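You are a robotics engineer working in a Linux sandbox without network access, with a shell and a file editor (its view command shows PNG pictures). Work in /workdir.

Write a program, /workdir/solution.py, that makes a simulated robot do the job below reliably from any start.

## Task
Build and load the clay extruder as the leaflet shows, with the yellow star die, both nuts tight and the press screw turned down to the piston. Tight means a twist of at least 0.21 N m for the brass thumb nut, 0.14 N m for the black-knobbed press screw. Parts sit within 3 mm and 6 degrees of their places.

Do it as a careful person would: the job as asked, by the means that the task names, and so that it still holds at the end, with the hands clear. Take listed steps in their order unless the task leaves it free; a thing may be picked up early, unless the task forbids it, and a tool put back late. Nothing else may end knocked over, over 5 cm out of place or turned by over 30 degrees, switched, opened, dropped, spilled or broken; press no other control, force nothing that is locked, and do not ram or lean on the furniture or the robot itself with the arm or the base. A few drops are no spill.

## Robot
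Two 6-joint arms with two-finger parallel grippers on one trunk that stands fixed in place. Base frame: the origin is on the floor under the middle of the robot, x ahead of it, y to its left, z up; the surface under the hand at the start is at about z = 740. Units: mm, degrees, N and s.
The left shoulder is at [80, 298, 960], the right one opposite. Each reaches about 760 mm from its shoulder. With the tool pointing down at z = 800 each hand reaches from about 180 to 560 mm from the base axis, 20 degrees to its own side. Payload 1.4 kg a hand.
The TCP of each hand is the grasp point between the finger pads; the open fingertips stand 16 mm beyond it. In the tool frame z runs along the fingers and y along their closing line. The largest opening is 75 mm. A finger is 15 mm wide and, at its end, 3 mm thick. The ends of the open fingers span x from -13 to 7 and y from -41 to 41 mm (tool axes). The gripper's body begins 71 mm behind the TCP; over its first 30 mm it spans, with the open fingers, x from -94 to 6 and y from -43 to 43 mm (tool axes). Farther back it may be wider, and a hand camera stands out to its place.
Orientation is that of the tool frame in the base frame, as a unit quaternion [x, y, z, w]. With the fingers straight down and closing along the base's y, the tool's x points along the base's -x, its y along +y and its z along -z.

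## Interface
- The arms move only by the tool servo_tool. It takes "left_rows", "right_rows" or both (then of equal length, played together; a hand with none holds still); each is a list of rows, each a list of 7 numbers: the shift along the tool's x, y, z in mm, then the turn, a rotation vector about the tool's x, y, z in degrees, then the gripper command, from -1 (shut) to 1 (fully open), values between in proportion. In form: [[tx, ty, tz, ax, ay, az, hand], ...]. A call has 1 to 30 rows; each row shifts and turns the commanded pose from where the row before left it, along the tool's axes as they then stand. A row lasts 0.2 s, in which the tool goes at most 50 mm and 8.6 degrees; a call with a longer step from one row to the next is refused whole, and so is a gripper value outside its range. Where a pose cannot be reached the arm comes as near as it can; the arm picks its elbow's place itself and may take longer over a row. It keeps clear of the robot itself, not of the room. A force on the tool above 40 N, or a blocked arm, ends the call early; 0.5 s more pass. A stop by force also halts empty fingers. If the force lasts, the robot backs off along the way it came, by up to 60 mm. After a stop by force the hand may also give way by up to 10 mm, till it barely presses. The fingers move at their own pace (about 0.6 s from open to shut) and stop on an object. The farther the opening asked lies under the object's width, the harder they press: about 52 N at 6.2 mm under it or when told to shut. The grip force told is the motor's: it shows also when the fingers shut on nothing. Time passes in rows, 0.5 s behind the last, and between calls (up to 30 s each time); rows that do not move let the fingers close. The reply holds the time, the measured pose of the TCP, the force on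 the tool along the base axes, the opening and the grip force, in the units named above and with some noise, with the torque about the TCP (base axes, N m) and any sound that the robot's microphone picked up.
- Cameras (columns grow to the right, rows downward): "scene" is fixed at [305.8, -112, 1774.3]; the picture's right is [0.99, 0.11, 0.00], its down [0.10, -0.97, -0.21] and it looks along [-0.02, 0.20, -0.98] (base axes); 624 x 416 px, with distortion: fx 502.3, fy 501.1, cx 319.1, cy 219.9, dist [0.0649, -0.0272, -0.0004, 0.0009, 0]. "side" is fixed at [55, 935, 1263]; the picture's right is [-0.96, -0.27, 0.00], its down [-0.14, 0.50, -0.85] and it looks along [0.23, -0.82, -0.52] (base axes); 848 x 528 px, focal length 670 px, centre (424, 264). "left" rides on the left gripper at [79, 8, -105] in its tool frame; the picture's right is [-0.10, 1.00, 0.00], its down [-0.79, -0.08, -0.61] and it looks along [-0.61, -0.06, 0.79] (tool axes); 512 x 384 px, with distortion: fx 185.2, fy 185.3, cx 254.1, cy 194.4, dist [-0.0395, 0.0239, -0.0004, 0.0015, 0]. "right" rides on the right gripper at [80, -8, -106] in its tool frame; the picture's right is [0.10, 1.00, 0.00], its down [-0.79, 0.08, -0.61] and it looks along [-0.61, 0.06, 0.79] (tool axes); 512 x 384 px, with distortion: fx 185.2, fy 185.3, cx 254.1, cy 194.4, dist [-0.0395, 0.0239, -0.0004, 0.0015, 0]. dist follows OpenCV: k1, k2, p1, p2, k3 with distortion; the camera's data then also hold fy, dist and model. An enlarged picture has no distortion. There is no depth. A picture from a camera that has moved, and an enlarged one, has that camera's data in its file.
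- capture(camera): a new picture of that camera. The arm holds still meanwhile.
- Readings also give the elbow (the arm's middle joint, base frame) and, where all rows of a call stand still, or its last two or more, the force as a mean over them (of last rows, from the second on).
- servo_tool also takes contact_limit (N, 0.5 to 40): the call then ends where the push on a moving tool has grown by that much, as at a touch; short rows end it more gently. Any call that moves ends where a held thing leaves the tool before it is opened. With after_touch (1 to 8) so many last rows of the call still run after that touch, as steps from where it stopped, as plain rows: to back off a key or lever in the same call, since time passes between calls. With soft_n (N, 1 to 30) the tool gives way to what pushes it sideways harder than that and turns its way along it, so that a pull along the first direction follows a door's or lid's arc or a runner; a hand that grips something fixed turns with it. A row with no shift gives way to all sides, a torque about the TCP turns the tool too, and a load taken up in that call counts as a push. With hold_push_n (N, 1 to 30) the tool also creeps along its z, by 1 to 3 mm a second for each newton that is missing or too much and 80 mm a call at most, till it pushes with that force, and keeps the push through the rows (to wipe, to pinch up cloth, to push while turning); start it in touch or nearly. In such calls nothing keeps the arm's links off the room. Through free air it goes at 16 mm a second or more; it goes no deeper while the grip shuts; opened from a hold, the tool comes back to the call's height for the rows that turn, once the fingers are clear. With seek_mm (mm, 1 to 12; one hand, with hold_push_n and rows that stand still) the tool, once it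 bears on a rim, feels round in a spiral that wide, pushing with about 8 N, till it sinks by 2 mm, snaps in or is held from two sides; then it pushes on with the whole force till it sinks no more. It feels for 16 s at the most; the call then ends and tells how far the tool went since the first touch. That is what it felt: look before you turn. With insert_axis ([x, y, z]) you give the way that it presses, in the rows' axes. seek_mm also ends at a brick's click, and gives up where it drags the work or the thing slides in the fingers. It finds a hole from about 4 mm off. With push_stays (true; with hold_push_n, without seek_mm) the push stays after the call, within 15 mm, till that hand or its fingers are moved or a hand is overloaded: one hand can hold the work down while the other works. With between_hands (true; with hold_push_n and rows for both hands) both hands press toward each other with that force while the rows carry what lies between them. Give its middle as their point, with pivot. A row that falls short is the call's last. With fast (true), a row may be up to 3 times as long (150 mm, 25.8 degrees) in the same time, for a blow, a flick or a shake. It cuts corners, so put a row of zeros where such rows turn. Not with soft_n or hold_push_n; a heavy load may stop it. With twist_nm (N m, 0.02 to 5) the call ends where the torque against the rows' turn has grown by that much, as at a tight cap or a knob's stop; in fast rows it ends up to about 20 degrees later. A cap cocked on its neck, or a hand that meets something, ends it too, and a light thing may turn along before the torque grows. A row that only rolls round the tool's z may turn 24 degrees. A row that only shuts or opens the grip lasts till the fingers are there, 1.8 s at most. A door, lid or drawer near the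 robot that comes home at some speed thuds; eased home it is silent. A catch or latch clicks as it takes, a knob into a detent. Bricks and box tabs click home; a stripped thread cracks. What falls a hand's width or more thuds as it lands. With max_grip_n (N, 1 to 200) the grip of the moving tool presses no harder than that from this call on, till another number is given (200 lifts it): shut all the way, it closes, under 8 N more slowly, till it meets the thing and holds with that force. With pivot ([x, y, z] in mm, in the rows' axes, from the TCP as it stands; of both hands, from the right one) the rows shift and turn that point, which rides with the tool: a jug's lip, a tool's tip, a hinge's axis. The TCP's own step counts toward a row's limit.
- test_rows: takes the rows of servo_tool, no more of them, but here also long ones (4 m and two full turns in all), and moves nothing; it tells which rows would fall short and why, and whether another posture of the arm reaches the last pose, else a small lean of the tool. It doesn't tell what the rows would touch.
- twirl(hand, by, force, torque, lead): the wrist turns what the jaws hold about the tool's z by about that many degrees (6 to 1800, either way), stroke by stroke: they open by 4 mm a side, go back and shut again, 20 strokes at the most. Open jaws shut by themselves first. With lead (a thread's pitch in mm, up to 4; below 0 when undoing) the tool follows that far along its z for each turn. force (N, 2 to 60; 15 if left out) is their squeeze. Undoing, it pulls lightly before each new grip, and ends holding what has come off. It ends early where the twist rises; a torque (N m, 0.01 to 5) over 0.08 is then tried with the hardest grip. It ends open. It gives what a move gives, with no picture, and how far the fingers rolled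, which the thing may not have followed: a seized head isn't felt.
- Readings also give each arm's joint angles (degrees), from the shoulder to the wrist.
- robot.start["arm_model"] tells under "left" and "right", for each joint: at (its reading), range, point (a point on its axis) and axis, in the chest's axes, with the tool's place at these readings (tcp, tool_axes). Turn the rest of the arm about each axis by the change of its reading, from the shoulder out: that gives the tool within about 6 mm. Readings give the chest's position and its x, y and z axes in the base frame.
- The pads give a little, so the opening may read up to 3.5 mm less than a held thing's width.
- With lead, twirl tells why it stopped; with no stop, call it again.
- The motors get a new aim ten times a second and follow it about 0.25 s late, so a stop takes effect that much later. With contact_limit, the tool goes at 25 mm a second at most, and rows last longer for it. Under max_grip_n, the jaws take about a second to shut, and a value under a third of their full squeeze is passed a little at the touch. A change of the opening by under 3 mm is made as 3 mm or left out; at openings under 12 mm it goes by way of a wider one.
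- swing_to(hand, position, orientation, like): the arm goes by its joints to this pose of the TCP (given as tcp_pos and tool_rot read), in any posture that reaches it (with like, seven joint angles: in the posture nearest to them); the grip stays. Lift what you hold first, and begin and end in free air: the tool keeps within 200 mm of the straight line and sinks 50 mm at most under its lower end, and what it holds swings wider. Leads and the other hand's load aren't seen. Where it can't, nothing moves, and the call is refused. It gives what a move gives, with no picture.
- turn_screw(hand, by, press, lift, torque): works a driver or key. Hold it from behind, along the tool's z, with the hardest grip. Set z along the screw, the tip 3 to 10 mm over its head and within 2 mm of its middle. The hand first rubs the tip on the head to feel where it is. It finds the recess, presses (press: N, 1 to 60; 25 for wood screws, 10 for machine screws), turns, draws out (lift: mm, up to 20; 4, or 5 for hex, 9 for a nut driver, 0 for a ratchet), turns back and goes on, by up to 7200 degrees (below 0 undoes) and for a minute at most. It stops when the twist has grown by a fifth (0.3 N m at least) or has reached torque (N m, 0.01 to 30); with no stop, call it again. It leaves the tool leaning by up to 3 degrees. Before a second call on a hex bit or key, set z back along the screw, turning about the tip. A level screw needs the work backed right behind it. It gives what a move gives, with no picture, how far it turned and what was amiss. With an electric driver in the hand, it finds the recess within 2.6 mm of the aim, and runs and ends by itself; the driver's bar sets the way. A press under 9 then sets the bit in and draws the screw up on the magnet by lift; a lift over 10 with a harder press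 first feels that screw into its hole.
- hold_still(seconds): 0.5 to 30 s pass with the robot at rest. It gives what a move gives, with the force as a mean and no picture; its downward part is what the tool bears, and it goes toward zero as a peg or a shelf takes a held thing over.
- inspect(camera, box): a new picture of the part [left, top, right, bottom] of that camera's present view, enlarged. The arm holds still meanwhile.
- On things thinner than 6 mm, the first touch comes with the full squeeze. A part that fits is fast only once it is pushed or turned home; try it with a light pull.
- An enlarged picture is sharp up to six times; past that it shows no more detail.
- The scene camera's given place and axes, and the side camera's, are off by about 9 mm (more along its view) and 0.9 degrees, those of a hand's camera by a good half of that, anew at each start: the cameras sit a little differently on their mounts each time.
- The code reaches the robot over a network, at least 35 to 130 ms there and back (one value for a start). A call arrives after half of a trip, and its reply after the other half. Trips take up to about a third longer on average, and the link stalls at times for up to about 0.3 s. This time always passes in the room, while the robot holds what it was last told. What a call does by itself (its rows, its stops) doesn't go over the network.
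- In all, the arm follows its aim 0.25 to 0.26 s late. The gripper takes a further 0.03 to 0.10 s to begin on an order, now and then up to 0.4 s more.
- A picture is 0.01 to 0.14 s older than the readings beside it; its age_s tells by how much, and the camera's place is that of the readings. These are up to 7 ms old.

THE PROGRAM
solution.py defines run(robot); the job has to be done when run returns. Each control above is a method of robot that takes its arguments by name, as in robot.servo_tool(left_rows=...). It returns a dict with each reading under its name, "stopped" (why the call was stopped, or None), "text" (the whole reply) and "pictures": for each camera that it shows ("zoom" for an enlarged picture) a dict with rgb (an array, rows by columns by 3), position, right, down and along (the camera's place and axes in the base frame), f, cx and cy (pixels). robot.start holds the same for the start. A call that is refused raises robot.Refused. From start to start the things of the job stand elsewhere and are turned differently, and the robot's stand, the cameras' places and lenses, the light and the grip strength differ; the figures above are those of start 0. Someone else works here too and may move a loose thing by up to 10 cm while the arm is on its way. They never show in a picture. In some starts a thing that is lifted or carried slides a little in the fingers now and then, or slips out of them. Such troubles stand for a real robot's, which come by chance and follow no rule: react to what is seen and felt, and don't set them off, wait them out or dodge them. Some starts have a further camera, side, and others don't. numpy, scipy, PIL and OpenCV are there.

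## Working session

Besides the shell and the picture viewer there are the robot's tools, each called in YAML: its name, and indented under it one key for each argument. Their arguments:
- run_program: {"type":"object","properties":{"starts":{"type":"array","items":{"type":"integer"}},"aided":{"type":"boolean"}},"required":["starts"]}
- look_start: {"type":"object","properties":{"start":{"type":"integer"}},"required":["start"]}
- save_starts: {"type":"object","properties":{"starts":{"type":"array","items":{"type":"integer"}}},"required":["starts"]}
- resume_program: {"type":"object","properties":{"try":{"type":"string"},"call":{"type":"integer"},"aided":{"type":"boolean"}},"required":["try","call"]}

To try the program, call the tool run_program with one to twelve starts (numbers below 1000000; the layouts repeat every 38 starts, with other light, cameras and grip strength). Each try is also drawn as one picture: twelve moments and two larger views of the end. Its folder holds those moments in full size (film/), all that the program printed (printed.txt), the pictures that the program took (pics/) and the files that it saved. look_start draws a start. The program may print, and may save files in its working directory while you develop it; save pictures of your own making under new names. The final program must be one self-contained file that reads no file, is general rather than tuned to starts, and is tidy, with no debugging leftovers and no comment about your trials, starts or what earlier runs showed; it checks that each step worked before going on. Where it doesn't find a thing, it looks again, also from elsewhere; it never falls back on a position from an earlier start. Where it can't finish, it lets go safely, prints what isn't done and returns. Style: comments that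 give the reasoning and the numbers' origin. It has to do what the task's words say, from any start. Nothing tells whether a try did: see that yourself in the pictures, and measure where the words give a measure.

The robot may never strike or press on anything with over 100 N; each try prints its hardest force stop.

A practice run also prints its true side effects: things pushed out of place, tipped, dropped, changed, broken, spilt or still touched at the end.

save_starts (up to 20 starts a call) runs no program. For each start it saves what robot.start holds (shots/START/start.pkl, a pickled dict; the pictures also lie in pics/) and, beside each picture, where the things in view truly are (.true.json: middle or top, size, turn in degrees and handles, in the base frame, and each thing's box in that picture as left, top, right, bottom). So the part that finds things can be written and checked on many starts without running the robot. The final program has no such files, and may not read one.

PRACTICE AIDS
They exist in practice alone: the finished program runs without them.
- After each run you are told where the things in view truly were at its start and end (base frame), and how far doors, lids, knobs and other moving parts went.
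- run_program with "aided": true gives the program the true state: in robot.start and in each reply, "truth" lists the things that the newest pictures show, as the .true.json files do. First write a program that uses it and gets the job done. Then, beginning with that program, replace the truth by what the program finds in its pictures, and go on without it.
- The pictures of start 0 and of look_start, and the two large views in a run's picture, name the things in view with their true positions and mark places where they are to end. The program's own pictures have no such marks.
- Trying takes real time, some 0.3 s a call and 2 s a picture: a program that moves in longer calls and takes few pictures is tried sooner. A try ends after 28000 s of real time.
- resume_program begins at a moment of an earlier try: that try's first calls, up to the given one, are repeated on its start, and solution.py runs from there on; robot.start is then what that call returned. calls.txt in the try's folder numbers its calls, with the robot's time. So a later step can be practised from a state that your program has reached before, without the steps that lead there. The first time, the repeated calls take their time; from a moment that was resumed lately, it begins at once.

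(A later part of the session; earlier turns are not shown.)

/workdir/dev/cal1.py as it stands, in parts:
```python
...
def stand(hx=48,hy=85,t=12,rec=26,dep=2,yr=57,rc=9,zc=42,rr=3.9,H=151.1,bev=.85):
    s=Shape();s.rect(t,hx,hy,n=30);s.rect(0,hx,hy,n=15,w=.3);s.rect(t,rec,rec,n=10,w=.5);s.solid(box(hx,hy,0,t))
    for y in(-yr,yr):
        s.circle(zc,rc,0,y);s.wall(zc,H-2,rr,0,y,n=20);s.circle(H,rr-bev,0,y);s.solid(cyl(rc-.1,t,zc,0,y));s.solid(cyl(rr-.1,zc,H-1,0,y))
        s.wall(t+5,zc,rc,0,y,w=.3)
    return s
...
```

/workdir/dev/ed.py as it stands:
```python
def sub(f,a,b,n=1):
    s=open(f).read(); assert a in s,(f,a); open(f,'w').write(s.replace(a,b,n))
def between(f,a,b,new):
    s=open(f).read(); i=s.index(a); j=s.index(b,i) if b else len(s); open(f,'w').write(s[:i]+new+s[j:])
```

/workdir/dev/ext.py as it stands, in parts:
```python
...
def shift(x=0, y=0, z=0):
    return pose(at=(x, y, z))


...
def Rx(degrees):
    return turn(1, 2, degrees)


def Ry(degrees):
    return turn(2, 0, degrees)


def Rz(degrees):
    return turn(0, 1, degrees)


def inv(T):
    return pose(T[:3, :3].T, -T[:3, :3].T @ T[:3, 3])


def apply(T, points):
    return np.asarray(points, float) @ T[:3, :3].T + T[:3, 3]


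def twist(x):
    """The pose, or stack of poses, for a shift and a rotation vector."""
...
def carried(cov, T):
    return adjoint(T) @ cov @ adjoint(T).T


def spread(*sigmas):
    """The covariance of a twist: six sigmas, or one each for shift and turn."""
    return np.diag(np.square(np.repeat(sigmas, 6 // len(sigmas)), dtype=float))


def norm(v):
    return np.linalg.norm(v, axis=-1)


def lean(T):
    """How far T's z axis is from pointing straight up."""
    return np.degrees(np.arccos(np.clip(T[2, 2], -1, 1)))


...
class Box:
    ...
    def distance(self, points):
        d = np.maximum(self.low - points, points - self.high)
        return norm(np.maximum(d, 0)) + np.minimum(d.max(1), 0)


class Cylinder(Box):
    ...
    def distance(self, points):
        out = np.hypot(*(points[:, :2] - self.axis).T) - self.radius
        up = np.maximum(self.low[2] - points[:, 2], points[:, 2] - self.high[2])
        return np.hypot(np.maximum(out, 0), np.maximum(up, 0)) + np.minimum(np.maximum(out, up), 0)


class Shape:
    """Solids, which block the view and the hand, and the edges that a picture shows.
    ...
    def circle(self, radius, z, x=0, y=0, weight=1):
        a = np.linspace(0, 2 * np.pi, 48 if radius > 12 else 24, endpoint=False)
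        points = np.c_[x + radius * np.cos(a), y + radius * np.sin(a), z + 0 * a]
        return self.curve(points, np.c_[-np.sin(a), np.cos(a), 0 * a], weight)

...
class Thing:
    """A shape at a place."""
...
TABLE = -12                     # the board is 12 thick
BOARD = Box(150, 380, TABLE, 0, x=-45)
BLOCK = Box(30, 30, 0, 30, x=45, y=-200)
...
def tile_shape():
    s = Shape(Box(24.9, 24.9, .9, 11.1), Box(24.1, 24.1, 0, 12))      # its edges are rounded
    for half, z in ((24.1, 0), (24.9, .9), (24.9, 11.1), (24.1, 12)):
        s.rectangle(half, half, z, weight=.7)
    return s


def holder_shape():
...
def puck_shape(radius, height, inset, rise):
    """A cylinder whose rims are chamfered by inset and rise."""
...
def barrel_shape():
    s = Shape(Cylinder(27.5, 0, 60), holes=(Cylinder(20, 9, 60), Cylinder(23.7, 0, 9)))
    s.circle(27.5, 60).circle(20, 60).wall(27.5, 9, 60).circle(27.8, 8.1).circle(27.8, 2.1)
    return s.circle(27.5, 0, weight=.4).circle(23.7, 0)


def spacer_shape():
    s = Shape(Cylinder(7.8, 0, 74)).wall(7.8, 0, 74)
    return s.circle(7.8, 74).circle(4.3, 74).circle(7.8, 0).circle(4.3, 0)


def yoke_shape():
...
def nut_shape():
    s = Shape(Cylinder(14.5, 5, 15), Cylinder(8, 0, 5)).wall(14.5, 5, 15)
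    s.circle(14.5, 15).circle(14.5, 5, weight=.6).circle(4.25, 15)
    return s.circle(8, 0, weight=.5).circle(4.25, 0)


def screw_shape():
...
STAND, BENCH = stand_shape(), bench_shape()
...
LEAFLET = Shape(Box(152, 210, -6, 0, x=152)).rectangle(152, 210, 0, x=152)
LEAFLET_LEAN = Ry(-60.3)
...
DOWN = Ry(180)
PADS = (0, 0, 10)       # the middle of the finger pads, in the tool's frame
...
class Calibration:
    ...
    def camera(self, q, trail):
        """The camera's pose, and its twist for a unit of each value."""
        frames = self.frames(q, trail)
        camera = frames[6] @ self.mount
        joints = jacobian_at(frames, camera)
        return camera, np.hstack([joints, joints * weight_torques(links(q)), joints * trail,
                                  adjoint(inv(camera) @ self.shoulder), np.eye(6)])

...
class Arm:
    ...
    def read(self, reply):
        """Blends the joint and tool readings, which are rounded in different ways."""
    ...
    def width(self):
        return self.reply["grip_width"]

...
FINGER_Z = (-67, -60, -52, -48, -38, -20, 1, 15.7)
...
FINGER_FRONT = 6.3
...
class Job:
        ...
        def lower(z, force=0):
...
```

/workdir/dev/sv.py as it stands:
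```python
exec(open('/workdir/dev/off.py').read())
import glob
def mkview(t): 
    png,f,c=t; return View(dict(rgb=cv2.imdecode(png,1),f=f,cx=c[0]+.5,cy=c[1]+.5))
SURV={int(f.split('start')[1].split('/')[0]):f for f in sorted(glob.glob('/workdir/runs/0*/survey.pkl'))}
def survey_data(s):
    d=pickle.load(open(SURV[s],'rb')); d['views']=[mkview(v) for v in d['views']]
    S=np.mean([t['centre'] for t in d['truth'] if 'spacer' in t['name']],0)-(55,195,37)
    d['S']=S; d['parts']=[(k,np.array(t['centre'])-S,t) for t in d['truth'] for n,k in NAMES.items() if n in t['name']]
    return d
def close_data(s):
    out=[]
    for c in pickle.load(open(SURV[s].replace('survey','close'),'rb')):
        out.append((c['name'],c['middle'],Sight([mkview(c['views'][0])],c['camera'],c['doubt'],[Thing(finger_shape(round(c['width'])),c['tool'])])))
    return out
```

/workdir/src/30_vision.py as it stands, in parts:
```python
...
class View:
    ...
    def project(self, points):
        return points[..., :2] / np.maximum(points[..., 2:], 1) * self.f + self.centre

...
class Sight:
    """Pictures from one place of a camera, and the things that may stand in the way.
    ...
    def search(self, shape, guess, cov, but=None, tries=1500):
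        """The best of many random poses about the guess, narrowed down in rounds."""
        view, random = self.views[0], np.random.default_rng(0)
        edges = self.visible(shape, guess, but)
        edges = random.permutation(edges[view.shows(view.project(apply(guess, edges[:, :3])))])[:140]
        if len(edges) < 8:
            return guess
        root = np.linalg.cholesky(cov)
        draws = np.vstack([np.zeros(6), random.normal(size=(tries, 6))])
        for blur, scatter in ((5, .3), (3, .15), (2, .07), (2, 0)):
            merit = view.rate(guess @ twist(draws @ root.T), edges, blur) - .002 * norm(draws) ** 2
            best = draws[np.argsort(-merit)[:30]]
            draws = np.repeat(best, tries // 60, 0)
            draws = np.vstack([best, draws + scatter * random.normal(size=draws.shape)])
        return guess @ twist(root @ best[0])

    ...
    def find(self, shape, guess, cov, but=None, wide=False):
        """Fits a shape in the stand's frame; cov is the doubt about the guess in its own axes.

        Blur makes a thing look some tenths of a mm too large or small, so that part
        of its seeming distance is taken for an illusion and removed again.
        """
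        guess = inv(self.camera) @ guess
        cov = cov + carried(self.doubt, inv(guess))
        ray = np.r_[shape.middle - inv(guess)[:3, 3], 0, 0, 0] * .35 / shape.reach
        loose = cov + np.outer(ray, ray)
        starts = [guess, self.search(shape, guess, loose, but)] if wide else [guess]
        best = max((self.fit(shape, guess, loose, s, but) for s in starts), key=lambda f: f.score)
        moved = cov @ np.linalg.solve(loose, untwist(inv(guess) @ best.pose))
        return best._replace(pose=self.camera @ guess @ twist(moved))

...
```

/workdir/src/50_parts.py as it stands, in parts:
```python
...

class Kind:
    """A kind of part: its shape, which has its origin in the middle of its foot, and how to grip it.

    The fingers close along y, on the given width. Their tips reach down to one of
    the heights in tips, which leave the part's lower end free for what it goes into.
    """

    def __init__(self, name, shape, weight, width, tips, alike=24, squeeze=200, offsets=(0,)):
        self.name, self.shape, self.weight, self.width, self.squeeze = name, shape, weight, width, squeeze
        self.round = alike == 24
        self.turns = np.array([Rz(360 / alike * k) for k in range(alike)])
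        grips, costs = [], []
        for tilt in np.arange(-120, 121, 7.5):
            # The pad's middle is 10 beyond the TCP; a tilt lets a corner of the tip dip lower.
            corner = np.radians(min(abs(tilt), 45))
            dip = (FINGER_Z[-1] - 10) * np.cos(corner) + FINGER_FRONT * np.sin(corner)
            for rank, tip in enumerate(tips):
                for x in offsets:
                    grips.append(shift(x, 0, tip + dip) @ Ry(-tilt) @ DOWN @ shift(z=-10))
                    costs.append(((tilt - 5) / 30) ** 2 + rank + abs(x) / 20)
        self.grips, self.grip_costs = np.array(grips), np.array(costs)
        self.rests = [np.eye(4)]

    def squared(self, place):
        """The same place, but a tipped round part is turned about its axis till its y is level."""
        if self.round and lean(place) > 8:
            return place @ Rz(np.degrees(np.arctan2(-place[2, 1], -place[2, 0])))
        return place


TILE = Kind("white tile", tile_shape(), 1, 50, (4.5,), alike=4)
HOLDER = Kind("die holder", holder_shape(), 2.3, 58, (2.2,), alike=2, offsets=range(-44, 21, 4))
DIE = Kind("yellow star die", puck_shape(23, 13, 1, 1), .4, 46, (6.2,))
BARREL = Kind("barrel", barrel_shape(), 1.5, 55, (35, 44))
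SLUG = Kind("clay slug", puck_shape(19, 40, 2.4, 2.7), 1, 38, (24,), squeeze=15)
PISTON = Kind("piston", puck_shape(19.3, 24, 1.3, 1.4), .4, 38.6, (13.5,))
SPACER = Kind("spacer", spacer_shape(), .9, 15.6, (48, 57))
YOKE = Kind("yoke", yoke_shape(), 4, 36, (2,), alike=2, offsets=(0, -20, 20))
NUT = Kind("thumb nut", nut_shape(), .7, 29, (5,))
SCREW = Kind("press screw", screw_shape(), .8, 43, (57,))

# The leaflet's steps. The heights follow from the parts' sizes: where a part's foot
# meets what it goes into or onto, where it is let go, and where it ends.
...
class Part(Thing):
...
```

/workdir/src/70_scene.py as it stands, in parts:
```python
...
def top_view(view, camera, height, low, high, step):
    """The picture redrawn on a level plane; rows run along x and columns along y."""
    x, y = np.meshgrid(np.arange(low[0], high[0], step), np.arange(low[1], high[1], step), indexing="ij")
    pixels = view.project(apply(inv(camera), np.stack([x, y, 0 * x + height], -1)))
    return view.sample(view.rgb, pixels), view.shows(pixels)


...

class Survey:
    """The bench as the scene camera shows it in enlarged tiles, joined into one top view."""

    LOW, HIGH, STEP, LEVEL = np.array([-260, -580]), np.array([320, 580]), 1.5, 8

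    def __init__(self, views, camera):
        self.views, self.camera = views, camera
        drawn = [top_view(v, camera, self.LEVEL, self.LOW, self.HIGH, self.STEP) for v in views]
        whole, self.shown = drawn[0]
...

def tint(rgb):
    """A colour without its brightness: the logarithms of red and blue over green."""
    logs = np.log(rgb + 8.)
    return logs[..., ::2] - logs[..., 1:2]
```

```bash
cd /workdir; cat > /tmp/e.py <<'E'
exec(open('dev/ed.py').read())
f='src/30_vision.py'
sub(f,'''"""The best of many random poses about the guess, narrowed down in rounds."""''','''"""The merit and pose of the best of many random poses about the guess, narrowed down in rounds."""''')
sub(f,'''        if len(edges) < 8:
            return guess
''','''        if len(edges) < 8:
            return 0, guess
''')
sub(f,'''            best = draws[np.argsort(-merit)[:30]]
            draws = np.repeat(best, tries // 60, 0)
''','''            best = draws[np.argsort(-merit)[:tries // 50]]
            draws = np.repeat(best, 25, 0)
''')
sub(f,'return guess @ twist(root @ best[0])','return merit.max(), guess @ twist(root @ best[0])')
sub(f,'self.search(shape, guess, loose, but)]','self.search(shape, guess, loose, but)[1]]')
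f='src/50_parts.py'
between(f,'class Kind:','TILE = Kind','''class Kind:
    """A kind of part: its shape, which has its origin in the middle of its foot, and how to grip it.

    The fingers close along y, on the given width. Their tips reach down to one of
    the heights in tips, which leave the part's lower end free for what it goes into.
    The part looks the same in so many turns about its axis as alike says.
    """

    def __init__(self, name, shape, colour, weight, width, tips, alike=24, two_ended=False,
                 squeeze=200, offsets=(0,), side=90):
        self.name, self.shape, self.colour, self.weight = name, shape, colour, weight
        self.width, self.squeeze, self.round, self.two_ended = width, squeeze, alike == 24, two_ended
        self.turns = np.array([Rz(360 / alike * k) for k in range(alike)])
        self.head = (shape.solids[0].low + shape.solids[0].high) / 2    # the middle of its bulk
        grips, costs = [], []
        for tilt in np.arange(-120, 121, 7.5):
            # A tilt lets a corner of the fingertips dip lower.
            corner = np.radians(min(abs(tilt), 45))
            dip = (FINGER_Z[-1] - PADS[2]) * np.cos(corner) + FINGER_FRONT * np.sin(corner)
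            for rank, tip in enumerate(tips):
                for x in offsets:
                    grips.append(shift(x, 0, tip + dip) @ Ry(-tilt) @ DOWN @ shift(z=-PADS[2]))
                    costs.append(((tilt - 5) / 30) ** 2 + rank + abs(x) / 20)
        self.grips, self.grip_costs = np.array(grips), np.array(costs)
        self.rests = [np.eye(4), Ry(side)] if self.round or alike == 6 else [np.eye(4), Rx(side)]

    def lies(self, uneven):
        """Ways in which the part may lie, some 25 degrees apart."""
        most = 90 if self.two_ended else 180
        tipped = [Ry(t) for t in range(22, most + 12, 23)] if uneven and self.round else self.rests[1:]
        if len(self.turns) == 6:
            tipped += [Ry(t) for t in (55, 95, 180) if uneven]
        flat = [np.eye(4)] if self.two_ended else [np.eye(4), Rx(180)]
        yaws = [0] if self.round else range(0, 360 // len(self.turns), 22)
        return ([Rz(yaw) @ T for T in flat for yaw in yaws]
                + [Rz(yaw) @ T for T in tipped for yaw in range(0, 360, 24 if 40 < lean(T) < 140 else 45)])

    def squared(self, place):
        """The same place, but right way up if both ends are alike, and if it is
        a tipped round part, turned about its axis till its y is level."""
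        if self.two_ended and lean(place) > 90:
            place = self.flipped(place)
        if self.round and 8 < lean(place) < 172:
            return place @ Rz(np.degrees(np.arctan2(-place[2, 1], -place[2, 0])))
        return place

    def flipped(self, place):
        return place @ shift(z=self.shape.high[2]) @ Rx(180)


# Colours as ranges of tint, wide enough for strong light. Shiny steel mirrors anything.
GREY, ANY = ((-.15, -.15), (.15, .15)), ((-9, -9), (9, 9))
YELLOW, BRASS = ((-.12, -9), (.15, -.04)), ((-.1, -9), (.45, .03))
RED, TERRACOTTA = ((.15, -.2), (9, .15)), ((.1, -.5), (.7, -.05))

''')
between(f,'TILE = Kind','# The leaflet','''TILE = Kind("white tile", tile_shape(), GREY, 1, 50, (4.5,), alike=4, two_ended=True)
HOLDER = Kind("die holder", holder_shape(), GREY, 2.3, 58, (2.2,), alike=2, offsets=range(-44, 21, 4))
DIE = Kind("yellow star die", puck_shape(23, 13, 1, 1), YELLOW, .4, 46, (6.2,), two_ended=True)
BARREL = Kind("barrel", barrel_shape(), ANY, 1.5, 55, (35, 44))
SLUG = Kind("clay slug", puck_shape(19, 40, 2.4, 2.7), TERRACOTTA, 1, 38, (24,), two_ended=True, squeeze=15)
PISTON = Kind("piston", puck_shape(19.3, 24, 1.3, 1.4), GREY, .4, 38.6, (13.5,), two_ended=True)
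SPACER = Kind("spacer", spacer_shape(), ANY, .9, 15.6, (48, 57), two_ended=True)
YOKE = Kind("yoke", yoke_shape(), RED, 4, 36, (2,), alike=2, offsets=(0, -20, 20))
NUT = Kind("thumb nut", nut_shape(), BRASS, .7, 29, (5,))
SCREW = Kind("press screw", screw_shape(), GREY, .8, 43, (57,), alike=6, side=75)

''')
s=open(f).read()+'''

def rested(shape, place, stand):
    """The place, raised or lowered till the shape just touches the table, the board or the stand's plate."""
    skin, floor = apply(place, shape.skin), TABLE
    for box, at in ((BOARD, np.eye(4)), (STAND.solids[0], stand.place)):
        flat = apply(inv(at), skin)[:, :2]
        inside = np.minimum(flat - box.low[:2], box.high[:2] - flat).min(1)
        # A step counts in full from 2.5 mm inside, since a part may lean against its side.
        floor = floor + (box.high[2] - box.low[2]) * np.clip(inside / 2.5, 0, 1)
    return shift(z=(floor - skin[:, 2]).max()) @ place


def uneven(kind, spot, stand):
    """Whether a part there may lie across an edge of the board or of the stand's plate."""
    ring = Shape(Box(1, 1, 0, 1)).circle(1, 0).skin[::2] * 1.2 * kind.shape.reach + (*spot[:2], 0)
    dot = Shape(Box(1, 1, 0, 1)).circle(.1, 0)
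    return np.ptp([rested(dot, shift(*p), stand)[2, 3] for p in ring]) > 1


def locate(sight, kind, spot, lies, stand, slack=4, tries=200):
    """Fits a part that is seen toward the spot, lying in one of the given ways."""
    shape, eye, to_camera = kind.shape, sight.camera[:3, 3], inv(sight.camera)
    sway = 7 if uneven(kind, spot, stand) else .7

    def lay(axes, point, through):
        place = axes
        for height in through[2], None, None:
            at = apply(place, point)
            height = at[2] if height is None else height
            aim = eye + (through - eye) * (eye[2] - height) / (eye[2] - through[2])
            place = rested(shape, shift(*aim - at) @ place, stand)
        return place

    def doubt(place, along, tilt, yaw):
        yaw = .1 if kind.round and not 8 < lean(place) < 172 else yaw
        level = inv(place) @ shift(*apply(place, kind.head))
        return carried(spread(along, along, tilt / 4, tilt, tilt, yaw), level) + spread(.05, .05)

    ranked = []
    for axes in lies:
        level = lean(axes) % 180 < 1
        place = lay(axes, kind.head + level * axes[2, :3] * (shape.solids[0].high - kind.head)[2], spot)
        cov = doubt(place, slack, sway if level else 7, 9)
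        cov[2, 2] += (not level and kind is SPACER) * 25 ** 2   # a lying tube's spot may be either end
        ranked.append(sight.search(shape, to_camera @ place, cov, tries=tries))
    fits = []
    for _, place in sorted(ranked, key=lambda pair: -pair[0])[:3]:
        place = sight.camera @ place
        level = min(lean(place), 180 - lean(place)) < 3
        place = lay(place, kind.head, apply(place, kind.head))
        found = sight.find(shape, place, doubt(place, 2, sway if level else 7, 5))
        fits.append(found._replace(pose=kind.squared(found.pose)))
    return max(fits, key=lambda found: found.score)
'''
open(f,'w').write(s)
f='src/70_scene.py'
s=open(f).read()
s=s[:s.index('class Survey')]+'''def tint(rgb):
    """A colour without its brightness: the logarithms of red and of blue over green."""
    logs = np.log(rgb + 8.)
    return logs[..., ::2] - logs[..., 1:2]


class Survey:
    """The bench as the scene camera shows it in enlarged tiles, joined into one top view."""

    LOW, HIGH, STEP, LEVEL = np.array([-240, -580]), np.array([320, 580]), 1.5, 8
    WOOD = (.19, -.27)      # the board's tint in white light

    def __init__(self, views, camera):
        self.views, self.camera = views, camera
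        drawn = [top_view(v, camera, self.LEVEL, self.LOW, self.HIGH, self.STEP) for v in views]
        whole, self.shown = drawn[0]
        self.image = whole.astype(np.float32)
        for tile, shown in drawn[1:]:       # each tile has its own exposure
            if shown.any():
                self.image[shown] = tile[shown] * np.median((whole[shown, 1] + 1.) / (tile[shown, 1] + 1.))
        cells = np.indices(self.shown.shape).transpose(1, 2, 0)
        self.points = np.dstack([self.LOW + self.STEP * cells, np.full(self.shown.shape, self.LEVEL)])
        self.board = ((self.points > BOARD.low) & (self.points < BOARD.high))[..., :2].all(-1)
        self.tints = tint(self.image) - np.median(tint(self.image[self.board & self.shown]), 0) + self.WOOD
        self.spots = self.find_spots()

    def find_spots(self):
        """Places that are ringed by an outline of a part's size."""
        tone = np.sqrt(cv2.GaussianBlur(self.image, (0, 0), .7) + 10)
        gx, gy = (cv2.Sobel(tone, cv2.CV_32F, *d) / 4 for d in ((1, 0), (0, 1)))
        share = self.shown / ((gx * gx + gy * gy).sum(2) + .6)
        even, odd = (gx * gx - gy * gy).sum(2) * share, 2 * (gx * gy).sum(2) * share
        v, u = np.mgrid[-26:27, -26:27]
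        angle, ringed = 2 * np.arctan2(v, u), 0
        for radius in (8, 14, 19, 25):
            ring = np.exp(-.5 * ((np.hypot(u, v) * self.STEP - radius) / 3) ** 2)
            ring /= ring.sum()
            ringed = np.maximum(ringed, cv2.filter2D(even, -1, ring * np.cos(angle))
                                + cv2.filter2D(odd, -1, ring * np.sin(angle)))
        peaks = (ringed == cv2.dilate(ringed, np.ones((15, 15)))) & (ringed > .24)
        return list(self.points[peaks][np.argsort(-ringed[peaks])])

    def claim(self, thing, lowest=TABLE):
        """Drops the spots that a known thing accounts for."""
        eye = self.camera[:3, 3]
        heights = np.arange(lowest, apply(thing.place, thing.shape.corners)[:, 2].max() + 3, 3)[:, None]
        self.spots = [spot for spot in self.spots if thing.distance(
            eye + (spot - eye) * (eye[2] - heights) / (eye[2] - spot[2])).min() > 5]

    def sight(self, spot, hiders=()):
        seen = apply(inv(self.camera), spot)
        view = min(self.views[1:], key=lambda v: (abs(v.project(seen) - v.size / 2) - v.size / 2).max() / v.f)
        return Sight([view], self.camera, spread(.1, .02), hiders)

    def has_colour(self, kind, spot):
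        a = np.arange(24) * np.pi / 12
        cells = (spot[:2] + .4 * kind.width * np.c_[np.cos(a), np.sin(a)] - self.LOW) / self.STEP
        tints = self.tints[tuple(np.clip(cells.round().astype(int), 0, np.array(self.shown.shape) - 1).T)]
        return ((tints > kind.colour[0]) & (tints < kind.colour[1])).all(1).mean() > .2

    def find_part(self, kind, stand, hiders):
        """Most parts stand upright; the slower search for tipped ones runs only when in doubt."""
        spots = [spot for spot in self.spots if self.has_colour(kind, spot)]
        upright = [T for T in kind.lies(False) if lean(T) < 1]
        fits = [(locate(self.sight(s, hiders), kind, s, upright, stand), s) for s in spots]
        fits.sort(key=lambda pair: -pair[0].score)
        if fits and fits[0][0].score > .55 and not uneven(kind, fits[0][1], stand):
            return fits[0][0]
        spots = [fits[0][1]] if fits and fits[0][0].score > .55 else spots[:8]
        fits = [locate(self.sight(s, hiders), kind, s, kind.lies(uneven(kind, s, stand)), stand) for s in spots]
        return max(fits, key=lambda found: found.score, default=None)

    def blobs(self, mask, least):
        """The points of each patch of the mask beside the board that is at least so wide."""
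        size = np.ones((int(least / self.STEP),) * 2)
        mask = cv2.morphologyEx((mask & self.shown & ~self.board).astype(np.uint8), cv2.MORPH_CLOSE, np.ones((3, 3)))
        filled = cv2.drawContours(mask, cv2.findContours(mask, cv2.RETR_EXTERNAL, 1)[0], -1, 1, -1)
        count, labels = cv2.connectedComponents(cv2.morphologyEx(filled, cv2.MORPH_OPEN, size))
        return [self.points[labels == k] for k in range(1, count)]

    def find_clutter(self):
        """The leaflet, and a box round each heap of coloured cloth."""
        grey = abs(self.tints).max(2) < .2
        table = np.median(self.image[grey & self.shown & ~self.board & (self.points[..., 0] < BOARD.high[0]), 1])
        clutter = []
        for points in self.blobs(~grey & (self.tints[..., 1] < -.3), 60):
            low, high = points.min(0), points.max(0)
            clutter.append(Thing(Shape(Box(*(high - low)[:2] / 2 + 8, TABLE, 120, *(low + high)[:2] / 2))))
        sheets = self.blobs(grey & (self.image[..., 1] > 1.3 * table), 62)
        if sheets:
            points = max(sheets, key=len)
            foot = points[points[:, 0] < points[:, 0].min() + 80]
            guess = shift(foot[:, 0].min() + 20, foot[:, 1].mean(), TABLE) @ LEAFLET_LEAN
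            sight = Sight(self.views[:1], self.camera, spread(.1, .02), [])
            cov = carried(spread(15, 20, .5, .1, .5, 6), inv(LEAFLET_LEAN))
            clutter.append(Thing(LEAFLET, sight.find(LEAFLET, guess, cov, wide=True).pose))
        return clutter
'''
open(f,'w').write(s)
E
python3 /tmp/e.py; python3 build.py t_common.py >/dev/null; cat > dev/tsv.py <<'E'
exec(open('/workdir/dev/sv.py').read())
ims=[]; res={}
for s in map(int,sys.argv[1:]) if sys.argv[1:] else sorted(SURV):
    d=survey_data(s); t=time.process_time(); S=Survey(d['views'],d['camera']); stand=Thing(STAND)
    cl=S.find_clutter(); n0=len(S.spots)
    for c in cl: S.claim(c)
    S.claim(stand,20); n1=len(S.spots); out=[]; found=[]
    for k in (HOLDER,YOKE,BARREL,TILE,DIE,SLUG,NUT,NUT,SPACER,SPACER,PISTON,SCREW):
        f=S.find_part(k,stand,[stand,Thing(Shape(BLOCK))])
        if f is None: out.append(k.name+' NONE'); continue
        p=Part(k,f.pose); S.claim(p); found.append(p)
        kk,c,tr=min([x for x in d['parts'] if x[0] is k],key=lambda x:norm(x[1]-p.middle))
        e=p.middle-c; tl=lean(p.place); dt=min(abs(tl-tr['tilt']),abs(180-tl-tr['tilt']) if k.two_ended or tr['tilt']>60 else 999)
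        res.setdefault(k.name,[]).append(f.score)
        if norm(e)>4 or dt>5 or f.score<.45: out.append(f"{k.name} {f.score:.2f} e{e.round()} tilt {tl:.0f}/{tr['tilt']}")
    print(s,n0,n1,len(S.spots),f'{time.process_time()-t:.1f}s',len(cl),' | '.join(out),flush=True)
    pickle.dump([(p.kind.name,p.place) for p in found],open(f'/tmp/found{s}.pkl','wb'))
    im=np.clip(S.image[...,::-1],0,255).astype(np.uint8).copy(); eye=d['camera'][:3,3]
    def px(P): P=eye+(P-eye)*((eye[2]-8)/(eye[2]-P[:,2]))[:,None]; return ((P[:,:2]-S.LOW)/S.STEP)[:,::-1].round().astype(int)
    for p in found+cl:
        for u in px(apply(p.place,p.shape.skin if len(p.shape.skin) else p.shape.corners)): cv2.circle(im,tuple(u),0 if p in found else 2,(0,255,0),-1)
    for u in px(np.array(S.spots).reshape(-1,3)): cv2.circle(im,tuple(u),4,(255,0,255),-1)
    cv2.imwrite(f'/tmp/sv{s}.png',im)
print({k:(round(min(v),2),round(float(np.median(v)),2)) for k,v in res.items()})
E
(python3 dev/tsv.py 0 1 2 3 4 5 6 7 > /tmp/o1 2>&1 & python3 dev/tsv.py 10 11 13 14 15 16 18 19 > /tmp/o2 2>&1; wait); cat /tmp/o1 /tmp/o2 | sed 's/np.float64//g'
```

```text
0 46 29 7 11.4s 1 yellow star die 0.66 e[-0. -0.  3.] tilt 6/0 | thumb nut 0.94 e[ 1. -1.  1.] tilt 8/0 | spacer 0.80 e[ 5. 19. -0.] tilt 27/0 | press screw 0.52 e[-413.  532.   11.] tilt 99/74
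1 65 40 19 17.0s 1 white tile 0.76 e[-1.  0.  5.] tilt 14/0 | press screw 0.66 e[-395.  596.   12.] tilt 102/74
2 62 39 17 16.7s 2 die holder 0.69 e[-2.  0.  0.] tilt 173/0 | white tile 0.73 e[-0.  0.  3.] tilt 9/0 | press screw 0.52 e[-271.   94.    5.] tilt 111/74
3 69 39 21 19.4s 2 yellow star die 0.79 e[ 0. -0.  5.] tilt 11/0 | thumb nut 0.74 e[1. 1. 2.] tilt 5/0 | press screw 0.51 e[-299.  534.    5.] tilt 110/74
4 52 36 12 15.2s 1 yellow star die 0.75 e[0. 0. 4.] tilt 9/0 | clay slug 0.48 e[ -70. -503.   13.] tilt 85/0
5 49 30 10 12.4s 2 die holder 0.83 e[1. 0. 1.] tilt 176/0 | white tile 0.82 e[0. 0. 2.] tilt 6/0 | spacer 0.92 e[1. 5. 1.] tilt 7/0 | spacer 0.90 e[1. 8. 0.] tilt 12/0 | press screw 0.70 e[-340. -395.    1.] tilt 103/74
6 58 38 17 15.5s 1 die holder 0.90 e[-0.  0.  1.] tilt 176/0 | yellow star die 0.74 e[-0. -0.  3.] tilt 7/0 | spacer 0.93 e[3. 5. 1.] tilt 9/0 | spacer 0.89 e[3. 8. 0.] tilt 12/0 | press screw 0.55 e[-303.  661.   -0.] tilt 100/74
7 62 35 14 15.5s 2 die holder 0.76 e[0. 0. 2.] tilt 174/0
{'die holder': ((0.69), 0.78), 'yoke': ((0.82), 0.85), 'barrel': ((0.7), 0.77), 'white tile': ((0.71), 0.74), 'yellow star die': ((0.66), 0.69), 'clay slug': ((0.48), 0.65), 'thumb nut': ((0.72), 0.82), 'spacer': ((0.68), 0.76), 'piston': ((0.58), 0.64), 'press screw': ((0.51), 0.54)}
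10 67 34 12 15.8s 2 die holder 0.82 e[ 0. -1.  2.] tilt 178/0 | yellow star die 0.77 e[ 0. -0.  6.] tilt 10/0 | piston 0.67 e[-171.  286.    3.] tilt 70/28 | press screw 0.47 e[-260.  144.    2.] tilt 104/74
11 57 34 12 13.8s 2 die holder 0.72 e[-0.  1. -1.] tilt 165/16 | thumb nut 0.84 e[ 0. -1.  2.] tilt 12/0 | spacer 0.88 e[13. 14. -2.] tilt 26/0 | press screw 0.60 e[-3.  1.  3.] tilt 71/74
13 63 38 19 12.8s 2 spacer 0.85 e[ 5. 11.  1.] tilt 18/0 | spacer 0.66 e[-289. -333.  -12.] tilt 8/0 | press screw 0.44 e[-266.  301.   -1.] tilt 98/74
14 57 36 15 17.9s 2 spacer 0.86 e[11. 11.  0.] tilt 23/0 | spacer 0.87 e[11.  9.  0.] tilt 20/0 | piston 0.59 e[101. 311.   7.] tilt 89/0 | press screw 0.64 e[-0. -2. -1.] tilt 68/74
15 69 44 22 19.7s 2 white tile 0.76 e[-0. -0.  3.] tilt 6/0 | thumb nut 0.77 e[-6. -2.  7.] tilt 82/90 | press screw 0.52 e[  9. -68.   9.] tilt 94/74
16 52 31 13 21.5s 2 clay slug 0.60 e[  71. -498.   -0.] tilt 84/0 | thumb nut 0.63 e[-1.  7.  2.] tilt 109/90 | spacer 0.84 e[11.  8.  0.] tilt 20/0 | spacer 0.84 e[11. 11.  0.] tilt 22/0 | piston 0.64 e[314. 187.   1.] tilt 89/31 | press screw 0.48 e[-183.  425.   -5.] tilt 89/74
18 57 37 17 20.2s 2 die holder 0.69 e[-0.  0.  1.] tilt 178/0 | press screw 0.53 e[-360.  -56.   13.] tilt 113/86
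19 83 57 33 22.6s 1 thumb nut 0.88 e[-1. -1.  2.] tilt 10/0 | press screw 0.57 e[-354. -111.   -0.] tilt 100/74
{'die holder': ((0.69), 0.82), 'yoke': ((0.83), 0.84), 'barrel': ((0.75), 0.77), 'white tile': ((0.62), 0.71), 'yellow star die': ((0.6), 0.71), 'clay slug': ((0.59), 0.63), 'thumb nut': ((0.63), 0.82), 'spacer': ((0.63), 0.83), 'piston': ((0.56), 0.61), 'press screw': ((0.44), 0.52)}
```

```bash
cd /workdir && wc -l src/*.py dev/*.py && cat build.py
```

```text
    17 src/00_head.py
    84 src/10_poses.py
   229 src/20_shapes.py
   183 src/30_vision.py
   306 src/40_arm.py
    66 src/45_hand.py
   144 src/50_parts.py
   108 src/60_plan.py
   136 src/70_scene.py
   352 src/80_job.py
    39 dev/base0.py
    26 dev/cal1.py
    10 dev/cal2.py
    25 dev/cal3.py
    41 dev/cal4.py
    35 dev/cal5.py
    11 dev/cal6.py
    21 dev/dims.py
     4 dev/ed.py
  1625 dev/ext.py
    12 dev/grip1.py
    32 dev/kin.py
    11 dev/mont.py
     4 dev/off.py
    58 dev/parts0.py
    23 dev/parts1.py
    14 dev/parts2.py
     7 dev/plot.py
    43 dev/refine.py
    15 dev/sv.py
    41 dev/t_aided.py
    67 dev/t_common.py
    27 dev/t_exp1.py
    12 dev/t_exp2.py
    18 dev/t_exp3.py
    39 dev/t_exp4.py
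     9 dev/t_exp5.py
    19 dev/t_exp6.py
    24 dev/tsv.py
   138 dev/vis.py
  4075 total
"""build.py [tail.py]: joins src/*.py into dev/ext.py; solution.py = that plus an optional dev tail"""
import glob,sys
src=''.join(open(f).read() for f in sorted(glob.glob('/workdir/src/*.py'))).rstrip()+'\n'
open('/workdir/dev/ext.py','w').write(src)
if len(sys.argv)>1 and sys.argv[1]=='final':open('/workdir/solution.py','w').write(src)
elif len(sys.argv)>1:open('/workdir/solution.py','w').write(src+'\n\n'+''.join(open('/workdir/dev/'+t).read() for t in sys.argv[1:]))
```

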